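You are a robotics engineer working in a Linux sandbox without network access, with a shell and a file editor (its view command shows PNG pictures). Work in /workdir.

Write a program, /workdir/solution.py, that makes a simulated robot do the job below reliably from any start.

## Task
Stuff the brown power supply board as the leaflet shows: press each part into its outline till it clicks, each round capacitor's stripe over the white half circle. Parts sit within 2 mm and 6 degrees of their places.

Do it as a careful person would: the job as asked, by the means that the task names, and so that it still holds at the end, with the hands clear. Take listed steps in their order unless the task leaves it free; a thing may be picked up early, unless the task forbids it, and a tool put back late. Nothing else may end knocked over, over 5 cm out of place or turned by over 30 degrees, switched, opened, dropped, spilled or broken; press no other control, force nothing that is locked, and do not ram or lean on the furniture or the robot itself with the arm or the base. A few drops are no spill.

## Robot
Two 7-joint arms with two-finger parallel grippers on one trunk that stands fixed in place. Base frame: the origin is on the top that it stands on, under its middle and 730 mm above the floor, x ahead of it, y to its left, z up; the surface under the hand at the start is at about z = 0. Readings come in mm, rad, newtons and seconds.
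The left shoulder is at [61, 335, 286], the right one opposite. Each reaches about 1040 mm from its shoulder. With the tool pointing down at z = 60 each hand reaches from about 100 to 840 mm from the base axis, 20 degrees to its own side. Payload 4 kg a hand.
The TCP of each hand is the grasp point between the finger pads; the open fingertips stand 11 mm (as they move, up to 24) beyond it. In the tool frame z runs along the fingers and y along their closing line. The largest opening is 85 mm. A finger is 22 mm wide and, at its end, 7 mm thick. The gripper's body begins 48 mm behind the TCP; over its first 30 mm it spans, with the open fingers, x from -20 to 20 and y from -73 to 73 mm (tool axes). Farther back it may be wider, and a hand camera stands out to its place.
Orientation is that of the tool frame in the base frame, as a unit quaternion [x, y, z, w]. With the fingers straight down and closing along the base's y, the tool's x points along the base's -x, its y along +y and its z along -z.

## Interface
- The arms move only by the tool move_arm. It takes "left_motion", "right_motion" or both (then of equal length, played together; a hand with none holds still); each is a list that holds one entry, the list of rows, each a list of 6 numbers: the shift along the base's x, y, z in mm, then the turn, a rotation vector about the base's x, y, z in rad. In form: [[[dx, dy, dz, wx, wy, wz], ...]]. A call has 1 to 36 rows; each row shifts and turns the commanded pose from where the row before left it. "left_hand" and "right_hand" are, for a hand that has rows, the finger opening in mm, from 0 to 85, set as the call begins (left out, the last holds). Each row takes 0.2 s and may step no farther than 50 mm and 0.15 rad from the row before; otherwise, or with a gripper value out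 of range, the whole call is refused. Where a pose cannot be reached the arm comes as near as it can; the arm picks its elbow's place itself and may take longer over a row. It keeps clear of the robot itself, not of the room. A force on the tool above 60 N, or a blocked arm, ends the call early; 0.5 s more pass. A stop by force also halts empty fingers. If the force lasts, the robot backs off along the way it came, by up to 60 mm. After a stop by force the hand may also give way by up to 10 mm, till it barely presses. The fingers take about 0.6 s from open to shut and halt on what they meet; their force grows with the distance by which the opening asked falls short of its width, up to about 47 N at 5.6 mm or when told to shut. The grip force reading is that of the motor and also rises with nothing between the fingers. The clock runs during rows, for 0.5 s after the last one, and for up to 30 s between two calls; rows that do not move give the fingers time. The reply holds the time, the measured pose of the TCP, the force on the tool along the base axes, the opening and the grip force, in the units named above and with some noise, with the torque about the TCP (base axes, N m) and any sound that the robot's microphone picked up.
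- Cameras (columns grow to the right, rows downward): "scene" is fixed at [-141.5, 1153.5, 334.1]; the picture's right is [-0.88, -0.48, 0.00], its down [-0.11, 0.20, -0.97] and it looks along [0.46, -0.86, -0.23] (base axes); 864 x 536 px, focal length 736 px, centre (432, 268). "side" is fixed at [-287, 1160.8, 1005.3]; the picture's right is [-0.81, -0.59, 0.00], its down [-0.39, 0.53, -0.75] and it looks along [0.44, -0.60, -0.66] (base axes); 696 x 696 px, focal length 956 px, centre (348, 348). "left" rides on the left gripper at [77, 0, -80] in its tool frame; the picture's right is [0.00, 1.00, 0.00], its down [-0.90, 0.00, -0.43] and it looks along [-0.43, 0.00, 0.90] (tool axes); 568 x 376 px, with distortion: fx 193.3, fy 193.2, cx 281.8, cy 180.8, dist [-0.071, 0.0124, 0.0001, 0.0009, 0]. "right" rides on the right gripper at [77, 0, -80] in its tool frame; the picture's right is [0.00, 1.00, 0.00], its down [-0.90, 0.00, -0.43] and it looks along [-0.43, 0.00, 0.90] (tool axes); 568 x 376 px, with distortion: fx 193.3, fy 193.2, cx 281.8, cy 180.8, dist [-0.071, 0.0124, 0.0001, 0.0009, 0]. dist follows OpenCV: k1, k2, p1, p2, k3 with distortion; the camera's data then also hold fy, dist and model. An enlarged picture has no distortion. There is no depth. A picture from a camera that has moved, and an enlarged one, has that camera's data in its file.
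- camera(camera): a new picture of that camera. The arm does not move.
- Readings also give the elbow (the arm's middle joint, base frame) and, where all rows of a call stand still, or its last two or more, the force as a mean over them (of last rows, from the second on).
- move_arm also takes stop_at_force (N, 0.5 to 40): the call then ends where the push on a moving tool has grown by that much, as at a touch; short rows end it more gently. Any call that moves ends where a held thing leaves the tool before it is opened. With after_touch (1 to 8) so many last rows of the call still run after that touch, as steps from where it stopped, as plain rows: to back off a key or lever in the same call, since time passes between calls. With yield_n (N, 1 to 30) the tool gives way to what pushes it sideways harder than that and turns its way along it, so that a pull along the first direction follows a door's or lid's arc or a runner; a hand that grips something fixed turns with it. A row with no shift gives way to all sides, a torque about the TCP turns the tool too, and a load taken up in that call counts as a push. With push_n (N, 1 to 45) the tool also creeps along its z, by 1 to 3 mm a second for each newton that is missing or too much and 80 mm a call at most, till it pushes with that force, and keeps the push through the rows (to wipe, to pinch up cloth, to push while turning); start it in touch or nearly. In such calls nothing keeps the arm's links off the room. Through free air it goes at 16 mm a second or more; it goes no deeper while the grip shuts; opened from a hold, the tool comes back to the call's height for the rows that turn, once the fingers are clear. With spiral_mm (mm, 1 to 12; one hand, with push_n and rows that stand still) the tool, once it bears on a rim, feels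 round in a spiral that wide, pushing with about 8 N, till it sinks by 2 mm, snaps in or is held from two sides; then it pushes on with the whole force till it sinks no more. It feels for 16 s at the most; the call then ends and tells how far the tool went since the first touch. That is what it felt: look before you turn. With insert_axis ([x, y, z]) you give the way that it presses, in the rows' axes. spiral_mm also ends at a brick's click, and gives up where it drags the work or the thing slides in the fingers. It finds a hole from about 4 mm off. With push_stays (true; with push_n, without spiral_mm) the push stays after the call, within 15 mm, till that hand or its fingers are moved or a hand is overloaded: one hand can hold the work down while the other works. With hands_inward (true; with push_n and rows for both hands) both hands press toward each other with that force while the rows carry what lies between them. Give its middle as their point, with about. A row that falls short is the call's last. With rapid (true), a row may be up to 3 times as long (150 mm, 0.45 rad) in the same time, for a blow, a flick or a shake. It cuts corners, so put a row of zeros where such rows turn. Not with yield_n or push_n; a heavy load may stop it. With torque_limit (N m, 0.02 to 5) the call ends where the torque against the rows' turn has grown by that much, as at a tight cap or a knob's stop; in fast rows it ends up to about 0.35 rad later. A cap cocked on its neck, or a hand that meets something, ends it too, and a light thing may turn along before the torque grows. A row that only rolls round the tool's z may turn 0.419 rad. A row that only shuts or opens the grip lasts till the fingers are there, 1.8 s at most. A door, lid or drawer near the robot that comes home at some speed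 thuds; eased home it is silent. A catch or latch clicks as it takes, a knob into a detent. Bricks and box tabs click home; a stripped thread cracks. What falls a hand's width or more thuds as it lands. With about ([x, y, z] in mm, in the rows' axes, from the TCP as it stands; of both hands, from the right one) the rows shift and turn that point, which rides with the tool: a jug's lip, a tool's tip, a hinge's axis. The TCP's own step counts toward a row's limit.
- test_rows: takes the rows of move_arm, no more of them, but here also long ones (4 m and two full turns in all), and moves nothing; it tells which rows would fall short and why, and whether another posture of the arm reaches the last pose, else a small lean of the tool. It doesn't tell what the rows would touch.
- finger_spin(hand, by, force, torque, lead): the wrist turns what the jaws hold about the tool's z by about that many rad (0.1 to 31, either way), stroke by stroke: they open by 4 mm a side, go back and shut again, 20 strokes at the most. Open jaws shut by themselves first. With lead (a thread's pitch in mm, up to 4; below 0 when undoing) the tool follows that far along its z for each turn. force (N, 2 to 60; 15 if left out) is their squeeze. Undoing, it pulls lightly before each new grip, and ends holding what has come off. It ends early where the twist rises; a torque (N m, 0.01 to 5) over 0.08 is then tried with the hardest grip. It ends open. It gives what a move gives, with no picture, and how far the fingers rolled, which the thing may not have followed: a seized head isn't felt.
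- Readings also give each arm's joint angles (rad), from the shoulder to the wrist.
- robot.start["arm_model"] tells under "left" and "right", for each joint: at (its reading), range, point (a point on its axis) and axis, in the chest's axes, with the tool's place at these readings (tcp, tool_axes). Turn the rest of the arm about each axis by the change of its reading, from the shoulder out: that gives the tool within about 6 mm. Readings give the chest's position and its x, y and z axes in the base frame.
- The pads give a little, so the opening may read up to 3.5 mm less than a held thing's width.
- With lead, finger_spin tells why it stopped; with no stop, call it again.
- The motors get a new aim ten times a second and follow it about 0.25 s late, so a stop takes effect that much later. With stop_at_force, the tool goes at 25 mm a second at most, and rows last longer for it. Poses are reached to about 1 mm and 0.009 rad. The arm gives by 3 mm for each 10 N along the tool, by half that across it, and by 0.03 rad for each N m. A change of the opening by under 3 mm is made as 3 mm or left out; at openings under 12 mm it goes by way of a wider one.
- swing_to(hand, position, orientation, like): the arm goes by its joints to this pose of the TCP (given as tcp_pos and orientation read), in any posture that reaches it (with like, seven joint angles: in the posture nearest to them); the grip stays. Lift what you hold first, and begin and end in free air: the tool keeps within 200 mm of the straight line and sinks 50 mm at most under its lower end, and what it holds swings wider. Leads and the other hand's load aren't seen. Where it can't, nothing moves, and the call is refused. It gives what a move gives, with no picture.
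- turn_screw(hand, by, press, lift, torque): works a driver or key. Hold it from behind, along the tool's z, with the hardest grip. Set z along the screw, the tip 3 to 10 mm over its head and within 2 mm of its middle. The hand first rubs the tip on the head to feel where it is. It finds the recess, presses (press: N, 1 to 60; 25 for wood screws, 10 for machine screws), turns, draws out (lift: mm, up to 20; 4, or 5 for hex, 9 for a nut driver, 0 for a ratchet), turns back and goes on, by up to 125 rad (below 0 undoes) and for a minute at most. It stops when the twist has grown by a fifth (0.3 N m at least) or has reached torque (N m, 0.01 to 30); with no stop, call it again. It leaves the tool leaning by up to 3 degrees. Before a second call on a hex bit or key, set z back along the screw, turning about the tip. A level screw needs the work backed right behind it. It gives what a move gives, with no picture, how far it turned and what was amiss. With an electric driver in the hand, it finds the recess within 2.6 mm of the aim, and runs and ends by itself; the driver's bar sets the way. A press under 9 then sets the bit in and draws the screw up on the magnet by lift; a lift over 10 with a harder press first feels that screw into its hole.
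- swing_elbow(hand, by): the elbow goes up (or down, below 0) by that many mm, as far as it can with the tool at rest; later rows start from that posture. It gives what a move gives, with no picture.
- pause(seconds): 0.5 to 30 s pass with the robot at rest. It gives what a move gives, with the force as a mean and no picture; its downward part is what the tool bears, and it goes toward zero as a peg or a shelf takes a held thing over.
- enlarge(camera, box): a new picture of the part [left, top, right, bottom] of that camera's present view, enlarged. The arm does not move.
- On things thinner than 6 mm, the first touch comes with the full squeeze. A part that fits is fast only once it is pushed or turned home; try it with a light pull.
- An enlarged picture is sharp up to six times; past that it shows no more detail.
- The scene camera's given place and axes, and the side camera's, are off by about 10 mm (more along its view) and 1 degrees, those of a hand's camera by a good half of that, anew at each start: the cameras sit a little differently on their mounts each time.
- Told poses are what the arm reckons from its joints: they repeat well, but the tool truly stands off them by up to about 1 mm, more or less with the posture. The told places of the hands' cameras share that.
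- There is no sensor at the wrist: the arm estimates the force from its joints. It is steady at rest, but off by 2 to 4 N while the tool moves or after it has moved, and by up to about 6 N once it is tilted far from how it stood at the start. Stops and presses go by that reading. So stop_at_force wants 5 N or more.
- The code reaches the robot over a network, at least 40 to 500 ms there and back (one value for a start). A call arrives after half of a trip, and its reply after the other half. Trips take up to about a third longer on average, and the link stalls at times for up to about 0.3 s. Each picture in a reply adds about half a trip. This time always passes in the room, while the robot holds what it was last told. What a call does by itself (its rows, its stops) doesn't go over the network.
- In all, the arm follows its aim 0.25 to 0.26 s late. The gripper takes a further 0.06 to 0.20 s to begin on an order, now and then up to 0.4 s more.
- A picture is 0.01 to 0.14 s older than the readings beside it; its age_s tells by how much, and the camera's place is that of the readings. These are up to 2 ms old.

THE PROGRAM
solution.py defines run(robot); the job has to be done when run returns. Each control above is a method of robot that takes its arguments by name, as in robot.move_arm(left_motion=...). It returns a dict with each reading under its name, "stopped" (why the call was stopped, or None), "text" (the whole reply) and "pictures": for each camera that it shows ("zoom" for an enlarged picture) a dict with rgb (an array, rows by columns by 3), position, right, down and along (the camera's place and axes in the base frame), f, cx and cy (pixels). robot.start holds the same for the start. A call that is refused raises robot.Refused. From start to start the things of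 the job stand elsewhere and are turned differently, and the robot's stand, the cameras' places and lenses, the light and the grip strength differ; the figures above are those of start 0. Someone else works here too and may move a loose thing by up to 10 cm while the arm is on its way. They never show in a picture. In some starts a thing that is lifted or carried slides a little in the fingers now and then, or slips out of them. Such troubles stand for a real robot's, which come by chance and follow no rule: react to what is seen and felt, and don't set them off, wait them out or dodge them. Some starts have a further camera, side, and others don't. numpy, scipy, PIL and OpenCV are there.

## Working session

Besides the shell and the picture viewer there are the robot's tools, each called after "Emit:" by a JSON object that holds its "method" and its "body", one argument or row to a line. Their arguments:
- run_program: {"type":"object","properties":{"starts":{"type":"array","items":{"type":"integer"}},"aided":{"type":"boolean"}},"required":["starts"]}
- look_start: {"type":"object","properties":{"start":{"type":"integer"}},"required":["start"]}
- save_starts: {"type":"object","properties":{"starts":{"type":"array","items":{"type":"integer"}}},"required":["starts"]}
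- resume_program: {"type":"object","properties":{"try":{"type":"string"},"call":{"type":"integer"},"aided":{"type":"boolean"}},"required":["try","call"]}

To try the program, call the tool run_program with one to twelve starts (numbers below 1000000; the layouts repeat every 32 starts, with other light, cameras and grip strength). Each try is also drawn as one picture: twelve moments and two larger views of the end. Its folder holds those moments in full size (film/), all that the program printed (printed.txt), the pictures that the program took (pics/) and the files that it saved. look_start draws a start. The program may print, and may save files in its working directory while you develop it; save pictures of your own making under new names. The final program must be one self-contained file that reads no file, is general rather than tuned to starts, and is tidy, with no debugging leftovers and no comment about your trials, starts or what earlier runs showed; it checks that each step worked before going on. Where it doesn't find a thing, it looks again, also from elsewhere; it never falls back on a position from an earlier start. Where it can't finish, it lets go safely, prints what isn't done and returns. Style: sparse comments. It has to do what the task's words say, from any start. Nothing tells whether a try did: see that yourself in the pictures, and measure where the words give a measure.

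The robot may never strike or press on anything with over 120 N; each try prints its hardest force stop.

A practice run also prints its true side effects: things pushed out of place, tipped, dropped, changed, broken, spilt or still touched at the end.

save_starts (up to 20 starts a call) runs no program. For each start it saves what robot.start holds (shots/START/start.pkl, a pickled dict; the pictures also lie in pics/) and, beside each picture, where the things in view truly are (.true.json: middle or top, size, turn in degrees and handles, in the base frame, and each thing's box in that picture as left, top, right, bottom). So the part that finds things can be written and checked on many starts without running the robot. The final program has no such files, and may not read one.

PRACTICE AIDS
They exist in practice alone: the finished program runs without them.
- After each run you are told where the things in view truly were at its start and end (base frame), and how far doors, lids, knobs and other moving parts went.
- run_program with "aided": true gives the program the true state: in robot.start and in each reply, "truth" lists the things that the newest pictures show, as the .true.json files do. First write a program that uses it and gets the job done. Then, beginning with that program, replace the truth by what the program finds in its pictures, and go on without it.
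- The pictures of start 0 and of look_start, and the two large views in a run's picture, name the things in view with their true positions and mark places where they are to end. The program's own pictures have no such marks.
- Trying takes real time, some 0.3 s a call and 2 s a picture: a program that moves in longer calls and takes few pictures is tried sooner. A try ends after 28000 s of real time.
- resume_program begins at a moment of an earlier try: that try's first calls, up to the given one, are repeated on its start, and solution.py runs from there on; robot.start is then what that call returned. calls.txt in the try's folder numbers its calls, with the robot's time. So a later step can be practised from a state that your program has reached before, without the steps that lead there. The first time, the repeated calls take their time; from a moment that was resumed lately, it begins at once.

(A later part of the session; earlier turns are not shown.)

```bash
cd /workdir && ls -la . src dev && wc -l src/*.py && cat build.sh dev/hooks.py && cat src/a_geometry.py src/b_view.py
```

```text
.:
total 92
drwxr-xr-x  9 agent agent  4096 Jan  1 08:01 .
drwxr-xr-x 22 root  root   4096 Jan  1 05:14 ..
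-rwxr-xr-x  1 agent agent   135 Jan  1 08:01 build.sh
drwxr-xr-x  2 agent agent  4096 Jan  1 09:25 dev
drwxr-xr-x  2 agent agent  4096 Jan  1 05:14 pics
drwxr-xr-x 27 agent agent  4096 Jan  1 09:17 runs
drwxr-xr-x 18 agent agent  4096 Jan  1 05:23 shots
-rw-r--r--  1 agent agent 49404 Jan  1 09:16 solution.py
drwxr-xr-x  2 agent agent  4096 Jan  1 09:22 src
drwxr-xr-x  3 agent agent  4096 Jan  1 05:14 start0
drwxr-xr-x  2 agent agent  4096 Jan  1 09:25 tmp

dev:
total 96
drwxr-xr-x 2 agent agent 4096 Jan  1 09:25 .
drwxr-xr-x 9 agent agent 4096 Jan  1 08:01 ..
-rw-r--r-- 1 agent agent 2432 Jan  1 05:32 base0.py
-rw-r--r-- 1 agent agent 4196 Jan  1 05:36 base1.py
-rw-r--r-- 1 agent agent 2678 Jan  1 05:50 base2.py
-rw-r--r-- 1 agent agent  657 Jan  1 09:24 detect.py
-rw-r--r-- 1 agent agent 1077 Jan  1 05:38 holes0.py
-rw-r--r-- 1 agent agent 6460 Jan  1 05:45 holes1.py
-rw-r--r-- 1 agent agent  451 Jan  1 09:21 hooks.py
-rw-r--r-- 1 agent agent 2839 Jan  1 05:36 kin.py
-rw-r--r-- 1 agent agent 1156 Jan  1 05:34 mont.py
-rw-r--r-- 1 agent agent 1635 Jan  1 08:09 run_models.py
-rw-r--r-- 1 agent agent 1823 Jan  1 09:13 run_survey.py
-rw-r--r-- 1 agent agent 1567 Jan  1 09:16 run_t.py
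-rw-r--r-- 1 agent agent  940 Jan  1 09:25 showdet.py
-rw-r--r-- 1 agent agent  908 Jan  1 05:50 t1.py
-rw-r--r-- 1 agent agent  847 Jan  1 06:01 t2.py
-rw-r--r-- 1 agent agent 1019 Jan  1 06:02 t3.py
-rw-r--r-- 1 agent agent 3682 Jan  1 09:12 tune.py
-rw-r--r-- 1 agent agent 1742 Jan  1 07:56 u.py
-rw-r--r-- 1 agent agent 4968 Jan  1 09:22 v.py

src:
total 80
drwxr-xr-x 2 agent agent  4096 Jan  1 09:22 .
drwxr-xr-x 9 agent agent  4096 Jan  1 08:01 ..
-rw-r--r-- 1 agent agent  8003 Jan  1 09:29 a_geometry.py
-rw-r--r-- 1 agent agent  1017 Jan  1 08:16 b_view.py
-rw-r--r-- 1 agent agent 12125 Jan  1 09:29 c_parts.py
-rw-r--r-- 1 agent agent 10056 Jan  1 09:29 c_zfit.py
-rw-r--r-- 1 agent agent 12888 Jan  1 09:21 d_rig.py
-rw-r--r-- 1 agent agent  6790 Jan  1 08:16 e_board.py
-rw-r--r-- 1 agent agent 10074 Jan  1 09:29 f_bench.py
  200 src/a_geometry.py
   25 src/b_view.py
  209 src/c_parts.py
  172 src/c_zfit.py
  251 src/d_rig.py
  131 src/e_board.py
  159 src/f_bench.py
 1147 total
#!/bin/sh
cd /workdir; cat src/[a-z]_*.py dev/hooks.py $1 > solution.py; python3 -c "import ast;ast.parse(open('solution.py').read())"


import time as _time, pickle as _pickle
_LOG = open('log.txt', 'w')
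_VIEWS = []
_TAG = ['']
np.set_printoptions(suppress=True, precision=2, linewidth=200)


def debug(*a):
    print(*a, file=_LOG, flush=True)


def record(view, reply):
    d = dict(view.__dict__); d['raw'] = [(s.half, s.pose, s.radius) for s in d.pop('solids')]; d['truth'] = reply.get('truth'); d['tag'] = _TAG[0]
    with open('views.pkl', 'ab') as f:
        _pickle.dump(d, f)
"""Stuffs the brown power supply board. Lengths are in mm, poses are 4 x 4 matrices."""
import itertools

import cv2
import numpy as np
from scipy.optimize import least_squares
from scipy.sparse.csgraph import dijkstra
from scipy.spatial import ConvexHull
from scipy.spatial.transform import Rotation as Rot

X, Y, Z = np.eye(3)
HANDS = ('left', 'right')
OTHER = {'left': 'right', 'right': 'left'}
RANDOM = np.random.default_rng(1)
norm = np.linalg.norm


class Trouble(Exception):
    """A step did not work."""


def rot(v):
    return Rot.from_rotvec(v).as_matrix()


def rotvec(R):
    return Rot.from_matrix(R).as_rotvec()


def frame(R=None, p=(0, 0, 0)):
    R, p = np.eye(3) if R is None else np.asarray(R), np.asarray(p)
    T = np.zeros(np.broadcast_shapes(R.shape[:-2], p.shape[:-1]) + (4, 4))
    T[..., :3, :3], T[..., :3, 3], T[..., 3, 3] = R, p, 1
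    return T


def shift(x=0, y=0, z=0):
    return frame(None, [x, y, z])


def turn(axis, degrees):
    return frame(rot(np.multiply.outer(np.radians(degrees), axis)))


def inv(T):
    R = np.swapaxes(T[..., :3, :3], -1, -2)
    return frame(R, -(R @ T[..., :3, 3:])[..., 0])


def apply(T, P):
    at = T[:3, 3] if T.ndim == 2 else T[..., None, :3, 3]
    return np.asarray(P) @ np.swapaxes(T[..., :3, :3], -1, -2) + at


def unit(v):
    v = np.asarray(v, float)
    return v / np.maximum(norm(v, axis=-1, keepdims=True), 1e-12)


def aimed(z, y, p=(0, 0, 0)):
    z = unit(z)
    x = unit(np.cross(y, z))
    return frame(np.stack([x, np.cross(z, x), z], -1), p)


def nudged(T, v, about=(0, 0, 0)):
    """T shifted by v[:3] and turned by the rotation vector v[3:] about one of its own points."""
    v = np.asarray(v)
    R = rot(v[..., 3:]) @ T[..., :3, :3]
    return frame(R, T[..., :3, 3] + v[..., :3] + (T[..., :3, :3] - R) @ np.asarray(about, float))


def apart(A, B):
    """Distance and angle in degrees between two poses."""
    return norm(A[:3, 3] - B[:3, 3]), np.degrees(norm(rotvec(A[:3, :3] @ B[:3, :3].T)))


def between(A, B, share):
    step = np.r_[B[:3, 3] - A[:3, 3], rotvec(B[:3, :3] @ A[:3, :3].T)]
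    return nudged(A, np.multiply.outer(share, step))


def grid(*axes):
    return np.stack(np.meshgrid(*axes, indexing='ij'), -1).reshape(-1, len(axes))


class Solid:
    """A box given by its ranges in a frame, its edges along z rounded by a radius."""

    def __init__(self, x, y, z, pose=np.eye(4), radius=0):
        ranges = np.array([(-r, r) if np.isscalar(r) else sorted(r) for r in (x, y, z)], float)
        self.half, self.radius = np.ptp(ranges, axis=1) / 2, radius
        self.pose = pose @ shift(*ranges.mean(1))
        self.back = inv(self.pose)

    def moved(self, T, grow=0):
        return Solid(*(self.half + grow), T @ self.pose, self.radius and self.radius + grow)

    def distance(self, P):
        q = np.abs(apply(self.back, P)) - self.half
        d = outside(q[..., 0] + self.radius, q[..., 1] + self.radius) - self.radius
        return outside(d, q[..., 2])

    def points(self, step):
        P = grid(*[np.linspace(-h, h, int(np.ceil(2 * h / step)) + 1) for h in self.half])
        P = P[(np.abs(P) > self.half - 1e-6).any(1)]
        over = np.maximum(np.abs(P[:, :2]) - self.half[:2] + self.radius, 0)
        P[:, :2] -= np.sign(P[:, :2]) * unit(over) * np.maximum(norm(over, axis=1, keepdims=True) - self.radius, 0)
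        return apply(self.pose, P)

    def entry(self, eye, rays):
        """Where rays of about unit length enter the box; infinite if they miss it or the eye is right at it."""
        start, near, far = apply(self.back, eye), -np.inf, np.inf
        for i, half in enumerate(self.half):
            rate = rays @ self.back[i, :3] + 1e-9
            middle, span = -start[..., i] / rate, half / np.abs(rate)
            near, far = np.maximum(near, middle - span), np.minimum(far, middle + span)
        return np.where((near < far) & (near > 25), near, np.inf)


def outside(a, b):
    return np.hypot(np.maximum(a, 0), np.maximum(b, 0)) + np.minimum(np.maximum(a, b), 0)


def clearance(solids, P, most=60):
    flat = P.reshape(-1, 3)
    middle, reach = (flat.min(0) + flat.max(0)) / 2, norm(np.ptp(flat, axis=0)) / 2
    gap = np.full(len(flat), float(most))
    for solid in solids:
        if solid.distance(middle) < reach + most:
            gap = np.minimum(gap, solid.distance(flat))
    return gap.reshape(P.shape[:-1])


class Chain:
    """The kinematics of one arm."""

    def __init__(self, model, chest):
        self.at = np.array(model['at'])
        self.low, self.high = np.array(model['range']).T
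        self.point = np.array(model['point']) + chest
        self.axis = unit(model['axis'])
        axes = Rot.from_matrix(np.array(model['tool_axes']).T).as_matrix()
        self.tcp = frame(axes, np.array(model['tcp']) + chest)
        self.skew = [np.cross(np.eye(3), a) for a in self.axis]
        self.straight, P, A = (a[0] for a in self.forward(np.zeros(7)))
        self.sign, self.shoulder = np.sign(A.sum(1)), np.r_[P[0, :2], P[1, 2]]
        self.links = np.diff([P[1, 2], P[3, 2], P[5, 2], self.straight[2, 3]])

    def forward(self, Q):
        Q = np.atleast_2d(Q) - self.at
        R, t = np.tile(np.eye(3), (len(Q), 1, 1)), np.zeros((len(Q), 3))
        sin, cos = np.sin(Q)[..., None, None], np.cos(Q)[..., None, None]
        points, axes = [], []
        for j, K in enumerate(self.skew):
            points.append(R @ self.point[j] + t)
            axes.append(R @ self.axis[j])
            R = R @ (np.eye(3) + sin[:, j] * K + (1 - cos[:, j]) * (K @ K))
            t = points[-1] - R @ self.point[j]
        return frame(R, t) @ self.tcp, np.stack(points, 1), np.stack(axes, 1)

    def solve(self, goals, seeds, margin=0.08, rounds=30):
        goals = np.reshape(goals, (-1, 4, 4))
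        low, high = self.low + margin, self.high - margin
        Q = np.clip(np.broadcast_to(seeds, (len(goals), 7)), low, high)
        for _ in range(rounds):
            T, P, A = self.forward(Q)
            angle = rotvec(goals[:, :3, :3] @ T[:, :3, :3].transpose(0, 2, 1))
            error = np.hstack([(goals[:, :3, 3] - T[:, :3, 3]) / 300, angle])
            if np.abs(error).max() < 1e-4:
                break
            J = np.concatenate([np.cross(A, T[:, None, :3, 3] - P) / 300, A], 2)
            for _ in range(2):
                step = (J @ np.linalg.solve(J.transpose(0, 2, 1) @ J + 2e-3 * np.eye(6), error[..., None]))[..., 0]
                J = J * ~(((Q <= low) & (step < 0)) | ((Q >= high) & (step > 0)))[..., None]
            Q = np.clip(Q + step / np.maximum(1, 2 * np.abs(step).max(1, keepdims=True)), low, high)
        return Q, np.abs(error).max(1) < 2e-3

    def guesses(self, goals, swivels):
        """Rough postures for each goal, for each swivel of the elbow and both ways of bending the wrist."""
        upper, fore, hand = self.links
        reach = goals[:, :3, 3] - hand * goals[:, :3, 2] - self.shoulder
        bend = np.arccos(np.clip(((reach ** 2).sum(1) - upper ** 2 - fore ** 2) / (2 * upper * fore), -1, 1))
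        lean = np.arctan2(np.hypot(*reach.T[:2]), reach[:, 2]) - np.arctan2(fore * np.sin(bend), upper + fore * np.cos(bend))
        heading = np.arctan2(reach[:, 1], reach[:, 0])
        found = []
        for swivel in swivels:
            R = rot(unit(reach) * swivel) @ rot(np.outer(heading, Z)) @ rot(np.outer(lean, Y))
            one, two = euler(R)
            first = np.where(np.abs(one[:, 2:]) < np.pi / 2, one, two)
            R = (R @ rot(np.outer(bend, Y))).transpose(0, 2, 1) @ goals[:, :3, :3] @ self.straight[:3, :3].T
            found += [np.c_[first, bend, last] * self.sign for last in euler(R)]
        return np.stack(found, 1)


def euler(R):
    """Both sets of z, y, z angles of rotations."""
    a = np.stack([np.arctan2(R[:, 1, 2], R[:, 0, 2]), np.arccos(np.clip(R[:, 2, 2], -1, 1)),
                  np.arctan2(R[:, 2, 1], -R[:, 2, 0])], 1)
    return a, (a * [1, -1, 1] + [2 * np.pi, np.pi, 2 * np.pi]) % (2 * np.pi) - np.pi


# Pictures

class View:
    """A picture with the lens and the pose of its camera."""
    white = np.ones(3)

    def __init__(self, rgb, f, centre, pose, distortion=None):
        self.rgb, self.f, self.centre, self.pose = rgb, f, np.array(centre), pose
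        self.k = (0, 0) if distortion is None else distortion[:2]

    def pixels(self, P):
        P = apply(inv(self.pose), P)
        xy = P[..., :2] / np.maximum(P[..., 2:], 1e-3)
        if self.k[0]:
            r2 = np.minimum((xy ** 2).sum(-1, keepdims=True), 6)
            xy = xy * (1 + self.k[0] * r2 + self.k[1] * r2 ** 2)
        return xy * self.f + self.centre

    def flat(self, plane, xs, ys):
        """The picture as it lies on a plane, rows along the plane's x, and which of it was seen."""
        uv = self.pixels(apply(plane, grid(xs, ys, [0]))).reshape(len(xs), len(ys), 2).astype('f4')
        seen = ((uv > 1) & (uv < np.array(self.rgb.shape[1::-1]) - 2)).all(2)
        return cv2.remap(self.rgb, uv, None, cv2.INTER_CUBIC), seen
```

```bash
cd /workdir && cat src/c_parts.py src/c_zfit.py
```

```text
# The parts. Each stands on the origin of its own frame as it does on the board, pins down, stripe toward -y.

PIN = 4.0
# Per colour: hue in degrees and its tolerance, range of saturation, range of brightness.
COLOURS = {
    'red': (4, 7, 0.5, 2.5, 20, 255), 'yellow': (52, 6, 0.55, 3, 40, 255), 'blue': (220, 14, 0.35, 2.5, 25, 255),
    'green': (142, 14, 0.25, 2, 20, 255), 'teal': (181, 12, 0.28, 2, 25, 255), 'copper': (27, 8, 0.6, 2.5, 0, 120),
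    'brown': (22, 9, 0.25, 0.8, 10, 100), 'cream': (51, 12, 0.14, 0.33, 55, 255), 'white': (0, 999, 0, 0.13, 85, 255),
    'dark': (0, 999, 0, 0.16, 0, 75), 'metal': (0, 999, 0, 0.12, 45, 255), 'pink': (350, 14, 0.17, 0.5, 60, 255),
    'any': (0, 999, 0, 9, 0, 255)}
NAMES = list(COLOURS)


def spans(*ranges):
    return [(-r, r) if np.isscalar(r) else r for r in ranges]


def thinned(points, weights, count):
    return points[np.searchsorted(np.cumsum(weights), (np.arange(count) + 0.5) * weights.sum() / count)]


def box(x, y, z, radius=0):
    corners = grid(*[(low + radius, high - radius) for low, high in spans(x, y, z)])
    if not radius:
        return corners
    ball = unit(grid(*[(0, 1, 2)] * 3)[1:])
    ball = np.unique(ball.round(6), axis=0)
    return np.vstack([c + radius * ball * s for c, s in zip(corners, grid(*[(-1, 1)] * 3))])


def lathe(profile, angles=np.arange(0, 360, 15), at=(0, 0)):
    a = np.radians(angles)
    return np.vstack([np.c_[at[0] + r * np.sin(a), at[1] - r * np.cos(a), np.full(len(a), z)] for r, z in profile])


def bevelled(x, y, z, bevel):
    return np.vstack([box(x, y, (z[0], z[1] - bevel)), box(x - bevel, y, z)])


class Piece:
    """A convex piece of one colour, with points on its faces and along its edges."""

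    def __init__(self, colour, corners, weight=1.0):
        self.colour, self.weight, self.corners = NAMES.index(colour), weight, corners
        hull = ConvexHull(corners)
        self.planes = np.unique(hull.equations.round(4) + 0.0, axis=0)
        normals, triangles = hull.equations[:, :3], corners[hull.simplices]
        area = norm(np.cross(*(triangles[:, 1:] - triangles[:, :1]).transpose(1, 0, 2)), axis=1) / 2
        count = int(np.clip(area.sum() / 3, 12, 500))
        picks = np.searchsorted(np.cumsum(area), (np.arange(count) + 0.5) * area.sum() / count)
        P = (triangles[picks] * RANDOM.dirichlet([1, 1, 1], count)[..., None]).sum(1)
        self.faces = np.c_[P, normals[picks], np.tile([area.sum() / count, self.colour], (count, 1))]
        i, k = np.nonzero(hull.neighbors > np.arange(len(area))[:, None])
        j = hull.neighbors[i, k]
        i, j, k = (v[(normals[i] * normals[j]).sum(1) < 0.9999] for v in (i, j, k))
        a, b = triangles[i, (k + 1) % 3], triangles[i, (k + 2) % 3]
        length = norm(b - a, axis=1)
        counts = np.where(length > 0.3, np.ceil(length / max(1.3 / weight, length.max() / 40)), 0).astype(int)
        e = np.repeat(np.arange(len(a)), counts)
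        share = np.concatenate([(np.arange(n) + 0.5) / n for n in counts])
        self.edges = np.c_[a[e] + share[:, None] * (b - a)[e], unit(b - a)[e], normals[i][e], normals[j][e],
                           weight * length[e] / counts[e], np.full(len(e), self.colour)]

    def depth(self, P):
        return -(P @ self.planes[:, :3].T + self.planes[:, 3]).max(-1)

    def hides(self, P, toward):
        room, rate = -(P @ self.planes[:, :3].T + self.planes[:, 3] + 0.12), self.planes[:, :3] @ toward + 1e-7
        leave = (room[:, rate > 0] / rate[rate > 0]).min(1)
        return leave > np.maximum((room[:, rate < 0] / rate[rate < 0]).max(1), 0.05)


class Shape:
    """A rigid thing made of convex pieces."""

    def __init__(self, pieces):
        self.pieces, self.aspects, self.sketches = [Piece(*p) for p in pieces], {}, {}
        faces, edges = (np.vstack([getattr(p, key) for p in self.pieces]) for key in ('faces', 'edges'))
        buried = [np.max([p.depth(P[:, :3]) for p in self.pieces], 0) > 0.1 for P in (faces, edges)]
        self.faces, edges = faces[~buried[0]], edges[~buried[1]]
        angle = np.radians(np.arange(15, 360, 30))[:, None, None]
        ring = edges[:, :3] + 0.25 * (np.cos(angle) * edges[:, 6:9] + np.sin(angle) * np.cross(edges[:, 3:6], edges[:, 6:9]))
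        filled = np.any([(p.depth(ring) > 0) & (edges[:, 13] == p.colour) for p in self.pieces], 0).sum(0)
        sharp = (edges[:, 6:9] * edges[:, 9:12]).sum(1) < 0.75
        self.edges = edges[~(sharp & (filled == 6)) & (filled < 11)]
        corners = np.vstack([p.corners for p in self.pieces])
        self.hull = corners[ConvexHull(corners).vertices]
        self.middle = (corners.min(0) * [1, 1, 0] + corners.max(0)) / 2
        self.reach = norm(self.hull - self.middle, axis=1).max()

    def aspect(self, toward, fineness):
        """What shows from a direction: face points (place, area, colour) and edge points (place, way, outward, length, colour)."""
        key = tuple(np.round(unit(toward) * fineness))
        if key not in self.aspects:
            d, faces, edges = unit(key), self.faces, self.edges
            faces = faces[faces[:, 3:6] @ d > 0.15]
            one, two = edges[:, 6:9] @ d, edges[:, 9:12] @ d
            rim, sharp = one * two <= 0, (edges[:, 6:9] * edges[:, 9:12]).sum(1) < 0.75
            length = edges[:, 12] * norm(np.cross(edges[:, 3:6], d), axis=1) * np.where(rim, 1, 0.5)
            edges = np.c_[edges[:, :6], edges[:, 6:9] + edges[:, 9:12], length, edges[:, 13]]
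            edges = edges[(rim | sharp) & (np.maximum(one, two) > 0) & (np.abs(edges[:, 3:6] @ d) < 0.9)]
            faces = np.c_[faces[:, :3], faces[:, 6] * (faces[:, 3:6] @ d), faces[:, 7]]
            P = np.vstack([faces[:, :3], edges[:, :3]])
            shown = ~np.any([p.hides(P, d) for p in self.pieces], 0)
            self.aspects[key] = faces[shown[:len(faces)]], edges[shown[len(faces):]]
        return self.aspects[key]

    def sketch(self, towards):
        """A few evenly spread points of the aspects from many directions."""
        keys, index = np.unique(np.round(unit(towards) * 3), axis=0, return_inverse=True)
        for key in set(map(tuple, keys)) - set(self.sketches):
            faces, edges = self.aspect(key, 3)
            self.sketches[key] = thinned(faces, faces[:, 3], 30), thinned(edges, edges[:, 9], 50)
        return (np.array([self.sketches[tuple(key)][i] for key in keys])[index] for i in (0, 1))


def header(colour, x):
    return [(colour, box(x, 5, (0, 2.2))), (colour, box(x - 0.5, 4.5, (2.2, 2.8)), 0.01), (colour, box(x, 5, (2.8, 12))),
            ('any', box(x - 0.9, 4.1, (12, 12.15)), 0.5)]


def can(colour, stripe, r, height, wide=34):
    lip, disc = r + 0.15, 0.72 * r
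    band = [(lip, 0.7), (lip, height - 0.7), (lip - 0.7, height + 0.1), (disc, height + 0.1)]
    return [(colour, lathe([(r - 0.7, 0), (r, 0.7), (r, height - 0.7), (r - 0.7, height)])),
            (stripe, lathe(band, np.linspace(-wide, wide, 5))), ('metal', lathe([(disc, height), (disc, height + 0.25)]), 0.6)]


def transformer(tape, base, core, band, coil, flange, label, bevel, radius):
    top = core[2][1]
    return [('dark', box(*base)), ('dark', bevelled(core[0] - 0.15, core[1], (core[2][0], top - 0.15), bevel)),
            (tape, bevelled(core[0], band, core[2], bevel)), (tape, box(*coil, radius)), ('dark', box(*flange)),
            ('white', box(label, band, (top, top + 0.15)))]


def choke():
    def drum(r, x0, x1):
        return lathe([(r, x0), (r, x1)])[:, [2, 1, 0]] + 12 * Z
    return [('dark', box(11, 9, (0, 2.5))), ('dark', box(12.5, 3, (19.5, 23.5))),
            ('dark', box((9.4, 12.5), 3, (2.5, 19.5))), ('dark', box((-12.5, -9.4), 3, (2.5, 19.5))),
            ('copper', drum(8.6, -8.3, 8.3)), ('dark', drum(9, -0.6, 0.6)),
            ('dark', drum(9, 8.3, 9.4)), ('dark', drum(9, -9.4, -8.3))]


def heat_sink():
    fins = [('metal', box((a, a + 1.4), (2, 9), (0, 32)), 0.7) for a in np.linspace(-20, 18.6, 8)]
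    return [('metal', box(20, (-1.5, 2), (0, 32))), ('dark', box(5, (-6, -1.5), (3, 15)))] + fins


class Kind(Shape):
    """A kind of part, with the block that the fingers feel of it and the ways that it can rest."""

    def __init__(self, name, key, pins, pieces):
        legs = [('any', lathe([(0.5, 0), (0.5, 0.8 - PIN), (0.2, -PIN)], np.arange(0, 360, 30), p), 2.0) for p in pins]
        super().__init__(pieces + legs)
        self.name, self.key, self.pins, self.round = name, key, np.array(pins, float), 'round' in name
        body = np.vstack([p[1] for p in pieces])
        self.low, self.high = body.min(0), body.max(0)
        self.size = self.high - self.low
        self.block = Solid(*zip(self.low, self.high), radius=self.size[0] / 2 * self.round)
        self.solids = [self.block, Solid(*zip(self.pins.min(0) - 0.5, self.pins.max(0) + 0.5), (-PIN, 0))]
        self.keyed = self.round or sorted(map(tuple, self.pins)) != sorted(map(tuple, -self.pins))
        if self.round:
            rolls = [90, -90, 0, 180, 45, -45, 135, -135]
        else:
            rolls = [0, 180, 90, -90] if self.keyed else [0, 90]
        rests = np.array([turn(X, 90) @ turn(Z, r) for r in rolls] + [turn(X, 180)] + [np.eye(4)] * (len(pins) > 2))
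        self.rests = np.array([self.rested(T, (0, 0, 0)) for T in rests])
        # Poses that look much the same.
        twins = [turn(Y, 180), turn(X, 180)] + [turn(Z, a) for a in (rolls if self.round else [180, 90, -90]) if a]
        self.twins = shift(*self.middle) @ np.array(twins) @ shift(*-self.middle)

    def rested(self, T, place):
        """A pose turned like T with the middle over a place and the lowest point on it."""
        return shift(*(place - np.r_[apply(T, self.middle)[:2], apply(T, self.hull)[:, 2].min()])) @ T


def make_kinds():
    return {
        'relay': Kind('blue relay', 'blue', [(-7, 0), (6, 6), (6, -6)], [('blue', box(9.5, 8, (0, 16)))]),
        'long': Kind('long cream header', 'cream', [(12, 0), (-12, 0)], header('cream', 15)),
        'short': Kind('short white header', 'white', [(4, 0), (-4, 0)], header('white', 7)),
        'red': Kind('red dipped capacitor', 'red', [(8.75, 0), (-8.75, 0)], [('red', box(11.4, 5.7, (0.2, 19.5), 3.8))]),
        'yellow': Kind('yellow block capacitor', 'yellow', [(11.25, 0), (-11.25, 0)], [('yellow', box(13, 6, (0, 20)))]),
        'green': Kind('green round capacitor', 'green', [(0, 3.75), (0, -3.75)], can('green', 'cream', 8, 26)),
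        'black': Kind('black round capacitor', 'dark', [(0, 2.5), (0, -2.5)], can('dark', 'white', 6.25, 20)),
        'choke': Kind('copper line choke', 'copper', grid((6.5, -6.5), (5, -5)), choke()),
        'large': Kind('large yellow transformer', 'yellow', [(7, 13), (-7, 13), (12, -13), (-12, -13)],
                      transformer('yellow', (15, 16, (0, 2.5)), (17.7, 5.5, (4.2, 30)), 4, (11.5, 14, (5, 22.3)),
                                  (12, 14.5, (22.3, 22.9)), (-11, 4), 1, 1.5)),
        'teal': Kind('small teal transformer', 'teal', [(0, 7.5), (7, -7.5), (-7, -7.5)],
                     transformer('teal', (9, 10, (0, 3)), (10.5, 3.75, (4.2, 20)), 2.6, (7, 8.5, (4.5, 14)),
                                 (7.3, 9, (14, 14.6)), (-7.5, 2.5), 0.7, 2.5)),
        'brown': Kind('big brown round capacitor', 'brown', [(0, 5), (0, -5)], can('brown', 'white', 12.5, 40)),
        'sink': Kind('finned heat sink', 'metal', [(17, 0), (-17, 0), (0, -4)], heat_sink())}


KINDS = make_kinds()
# The leaflet's steps in their order: kind and place on the board.
SLOTS = [('relay', -104, 6), ('long', 97, -60), ('short', -108, 58),
         ('red', -102, -52), ('red', -18, -52), ('yellow', -72, 58), ('yellow', -66, 6),
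         ('green', 68, 18), ('green', 103, 18), ('green', 103, -18), ('black', 68, -18), ('black', 55, -56),
         ('choke', -31, 56), ('choke', -26, 6), ('large', 23, 3), ('teal', 20, -52),
         ('brown', -60, -50), ('sink', 23, 58), ('sink', 86, 58)]
HOLES = np.array([(x + a, y + b, 0) for key, x, y in SLOTS for a, b in KINDS[key].pins])
NEEDED = {key: sum(slot[0] == key for slot in SLOTS) for key in KINDS}
for _k, _v in KINDS.items(): _v.label = _k


# Fitting shapes to pictures

def hues(rgb, white):
    r, g, b = np.log(rgb / white + 8, dtype='f4').transpose(2, 0, 1)
    u, v = r - (g + b) / 2, 0.866 * (g - b)
    return np.degrees(np.arctan2(v, u)), np.hypot(u, v), rgb.mean(2, dtype='f4')


def likeness(colour, hue, saturation, brightness):
    mean, spread, low, high, dim, bright = COLOURS[colour]
    miss = (np.maximum(np.abs((hue - mean + 180) % 360 - 180) - spread, 0) / 10) ** 2
    miss += (np.maximum(np.maximum(low - saturation, saturation - high), 0) / (0.04 + 0.2 * low)) ** 2
    miss += (np.maximum(np.maximum(dim - brightness, brightness - bright), 0) / 22) ** 2
    return np.exp(-miss)


def sample(image, uv, nearest=False):
    flat = uv.reshape(-1, uv.shape[-2], 2).astype('f4')
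    out = cv2.remap(image, flat, None, cv2.INTER_NEAREST if nearest else cv2.INTER_LINEAR)
    return out.reshape(uv.shape[:-1] + image.shape[2:])


class Chip(View):
    """A cut-out of a picture, aimed at a point, at a given number of pixels per mm there."""

    def __init__(self, view, target, reach, scale, solids=(), slack=0.5):
        eye = view.pose[:3, 3]
        far = norm(target - eye)
        self.scale = min(scale, 1.3 * view.f / far)
        half = int(reach * self.scale)
        super().__init__(None, self.scale * far, (half, half), aimed(target - eye, view.pose[:3, 1], eye))
        self.told, self.slack = self.pose, slack
        steps = np.arange(-half, half + 1) / self.f
        rays = grid(steps, steps, [1])[:, [1, 0, 2]].reshape(len(steps), -1, 3) @ self.pose[:3, :3].T
        uv = view.pixels(eye + rays).astype('f4')
        blur = 0.4 * view.f / self.f
        rgb = view.rgb.astype('f4')
        self.rgb = cv2.remap(cv2.GaussianBlur(rgb, (0, 0), blur) if blur > 0.45 else rgb, uv, None, cv2.INTER_LINEAR,
                             borderMode=cv2.BORDER_REPLICATE)
        few = np.linspace(0, 2 * half, 90).round().astype(int)
        depth, sight, rays = np.full((90, 90), 1e4), np.linspace(eye, target, 12), rays[few][:, few]
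        for solid in view.solids + list(solids):
            if solid.distance(sight).min() < 1.5 * reach:
                depth = np.minimum(depth, solid.entry(eye, rays))
        self.depth = cv2.erode(cv2.resize(depth.astype('f4'), uv.shape[:2], interpolation=cv2.INTER_NEAREST_EXACT), np.ones((5, 5)))
        self.depth[((uv < 3) | (uv > np.array(view.rgb.shape[1::-1]) - 4)).any(2)] = 0
        self.hues = hues(cv2.GaussianBlur(self.rgb, (0, 0), 0.8), view.white)
        self.colours, self.known = np.zeros((len(NAMES),) + self.depth.shape, 'f4'), set()
        log = cv2.GaussianBlur(np.log(self.rgb + 20), (0, 0), 0.7)
        gx, gy = (cv2.Sobel(log, -1, a, b, scale=1 / 8) for a, b in ((1, 0), (0, 1)))
        xx, yy, xy = ((a * b).mean(2) for a, b in ((gx, gx), (gy, gy), (gx, gy)))
        self.faint = max(0.018 ** 2, 6 * np.median((xx + yy)[self.depth > 0]) if self.depth.any() else 0)
        self.tensor = np.dstack([xx + yy, xx - yy, 2 * xy])

    def colour(self, index, uv):
        for i in set(np.unique(index)) - self.known:
            self.colours[i] = likeness(NAMES[i], *self.hues)
            self.known.add(i)
        uv = np.clip(uv + 0.5, 0, len(self.depth) - 1).astype(int)
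        return self.colours[index, uv[..., 1], uv[..., 0]]

    def shows(self, P, uv):
        return sample(self.depth, uv, nearest=True) > (P - self.pose[:3, 3]) @ self.pose[:3, 2] - 2

    def aspect(self, shape, T, fineness):
        return shape.aspect((self.pose[:3, 3] - apply(T, shape.middle)) @ T[:3, :3], fineness)

    def contours(self, shape, T, sigma):
        """Looks for edges across the shape's own: their points, pixel normals, weights, evidence and offsets in mm."""
        edges = self.aspect(shape, T, 9 if sigma < 0.6 else 4)[1]
        edges = edges[::1 + len(edges) // (500 if sigma < 0.6 else 160)]
        P = apply(T, edges[:, :3])
        uv, ahead, out = self.pixels(np.array([P, P + edges[:, 3:6] @ T[:3, :3].T, P + edges[:, 6:9] @ T[:3, :3].T]))
        n = unit((ahead - uv)[:, ::-1] * [1, -1])
        n *= np.where(((out - uv) * n).sum(1, keepdims=True) < 0, -1, 1)
        sigma = max(sigma, 0.8 / self.scale)
        steps = np.arange(-int(2.5 * sigma * self.scale + 1.5), int(2.5 * sigma * self.scale + 1.5) + 1)
        line = uv[:, None] + steps[:, None] * n[:, None]
        total, a, b = np.moveaxis(sample(self.tensor, line), 2, 0)
        across = np.sqrt(np.maximum(total + a * (n[:, :1] ** 2 - n[:, 1:] ** 2) + b * 2 * n[:, :1] * n[:, 1:], 0) / 2)
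        strength = np.maximum(4 * across ** 2 - 3 * total, 0) / (total + self.faint)
        before, at, after = across[:, :-2], across[:, 1:-1], across[:, 2:]
        offset = (steps[1:-1] + vertex(before, at, after)) / self.scale
        inside = self.colour(edges[:, 10:].astype(int), line[:, 1:-1] - max(1.5, 0.5 * self.scale) * n[:, None])
        evidence = ((at >= before) & (at > after)) * strength[:, 1:-1] * (0.35 + 0.65 * inside)
        evidence *= np.exp(-offset ** 2 / (2 * sigma ** 2))
        offset = (evidence ** 2 * offset).sum(1) / ((evidence ** 2).sum(1) + 1e-9)
        return P, n, edges[:, 9] / edges[:, 9].sum(), self.shows(P, uv), evidence.max(1), offset


def vertex(before, at, after):
    return np.clip(0.5 * (after - before) / np.maximum(2 * at - before - after, 1e-9), -1, 1)


def sweep(shape, chips, poses, shifts, blur):
    """Scores each pose under each shift roughly. Gives each pose with its best shift, and the score."""
    total = np.zeros((len(poses), len(shifts)))
    for chip in chips:
        chip.pose, size = chip.told, len(chip.depth)
        chip.colour(np.array([p.colour for p in shape.pieces]), np.zeros(2))
        lines = cv2.GaussianBlur(chip.tensor[..., 1:] / (chip.tensor[..., :1] + 2 * chip.faint), (0, 0), blur * chip.scale)
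        lines = np.ascontiguousarray(np.moveaxis(lines, 2, 0)) * 2 * blur
        middle = apply(poses[0], shape.middle)
        moves = np.round(chip.pixels(middle + shifts) - chip.pixels(middle)).astype('i4')[:, None]
        for first in range(0, len(poses), 100):
            some = poses[first:first + 100]
            faces, edges = shape.sketch((chip.pose[:3, 3] - middle) @ some[:, :3, :3])
            P, n = apply(some, np.hstack([faces[..., :3], edges[..., :3]])), faces.shape[1]
            uv = chip.pixels(P)
            a, b = unit(chip.pixels(apply(some, edges[..., :3] + edges[..., 3:6])) - uv[:, n:]).astype('f4').transpose(2, 0, 1)
            at = (np.round(uv) @ [1, size]).astype('i4')[:, None] + moves[..., 0] + size * moves[..., 1]
            shown = chip.depth.take(at, mode='clip') > ((P - chip.pose[:3, 3]) @ chip.pose[:3, 2] - 5).astype('f4')[:, None]
            colour = chip.colours.take(at[..., :n] + faces[:, None, :, 4].astype('i4') * size ** 2, mode='clip')
            cos, sin = (image.take(at[..., n:], mode='clip') * shown[..., n:] for image in lines)
            edge = cos @ (b * b - a * a)[..., None] - sin @ (2 * a * b)[..., None]
            total[first:first + 100] += ((colour - 0.5) * shown[..., :n]).mean(2) + edge[..., 0] / edges.shape[1]
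    return frame(None, shifts[total.argmax(1)]) @ poses, total.max(1)


def distinct(shape, poses, scores, count, gap):
    """The best poses whose corners lie some way from those of any better one."""
    corners = apply(poses, shape.middle + shape.reach * np.eye(3))
    free, chosen = np.ones(len(poses), bool), []
    while free.any() and len(chosen) < count:
        chosen.append(np.argmax(np.where(free, scores, -np.inf)))
        free &= norm(corners - corners[chosen[-1]], axis=2).max(1) > gap
    return poses[chosen]


def refine(shape, chips, T, sigmas, play=np.full(6, 50.0), anchor=None):
    """Draws a pose to the edges in the pictures, and each camera by its slack. Play, along the axes of the anchor,
    is how far the pose is expected to lie from it, in mm and degrees."""
    anchor, scale = T if anchor is None else anchor, np.r_[1, 1, 1, np.radians([5, 5, 5])]
    axes, count = anchor[:3, :3], len(chips)
    spread = np.r_[play / np.r_[1, 1, 1, 5, 5, 5], np.repeat([c.slack for c in chips], 3)]
    for chip in chips:
        chip.pose = chip.told
    for sigma in sigmas:
        middle = apply(T, shape.middle)
        away = np.array([middle - apply(anchor, shape.middle), rotvec(T[:3, :3] @ axes.T)]) @ axes
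        away = np.r_[away.ravel() / scale, np.ravel([c.pose[:3, 3] - c.told[:3, 3] for c in chips])]
        stiffness = 0.005 * max(1, sigma / 0.3) ** 2 / spread ** 2
        H, g = np.diag(stiffness + 0.002 * sigma), -stiffness * away
        for i, chip in enumerate(chips):
            P, n, weight, shown, evidence, offset = chip.contours(shape, T, sigma)
            rays = unit(P - chip.pose[:3, 3])
            n = n @ chip.pose[:3, :2].T
            n -= rays * (n * rays).sum(1, keepdims=True)
            J = np.c_[np.c_[n @ axes, np.cross(P - middle, n) @ axes] * scale, np.kron(np.arange(count) == i, -n)]
            weight = weight * shown * evidence
            H, g = H + (J.T * weight) @ J, g + J.T @ (weight * offset)
        step = np.linalg.solve(H, g)
        T = nudged(T, ((step[:6] * scale).reshape(2, 3) @ axes.T).ravel(), shape.middle)
        for chip, by in zip(chips, step[6:].reshape(-1, 3)):
            chip.pose = shift(*by) @ chip.pose
    return T


def judge(shape, chips, T, sigma=0.3):
    """A score to rank poses by, and how well edges and colours agree where they show, and how much shows."""
    rows = []
    for chip in chips:
        _, _, length, shown, evidence, _ = chip.contours(shape, T, sigma)
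        faces = chip.aspect(shape, T, 9)[0]
        P = apply(T, faces[:, :3])
        uv = chip.pixels(P)
        area = faces[:, 3] / faces[:, 3].sum() * chip.shows(P, uv)
        rows.append([length * shown @ evidence, length @ shown, area @ chip.colour(faces[:, 4].astype(int), uv), area.sum()])
    edge, length, colour, area = np.mean(rows, 0)
    return edge - 0.2 * length + 0.5 * (colour - 0.6 * area), edge / (length + 1e-3), colour / (area + 1e-3), length
```

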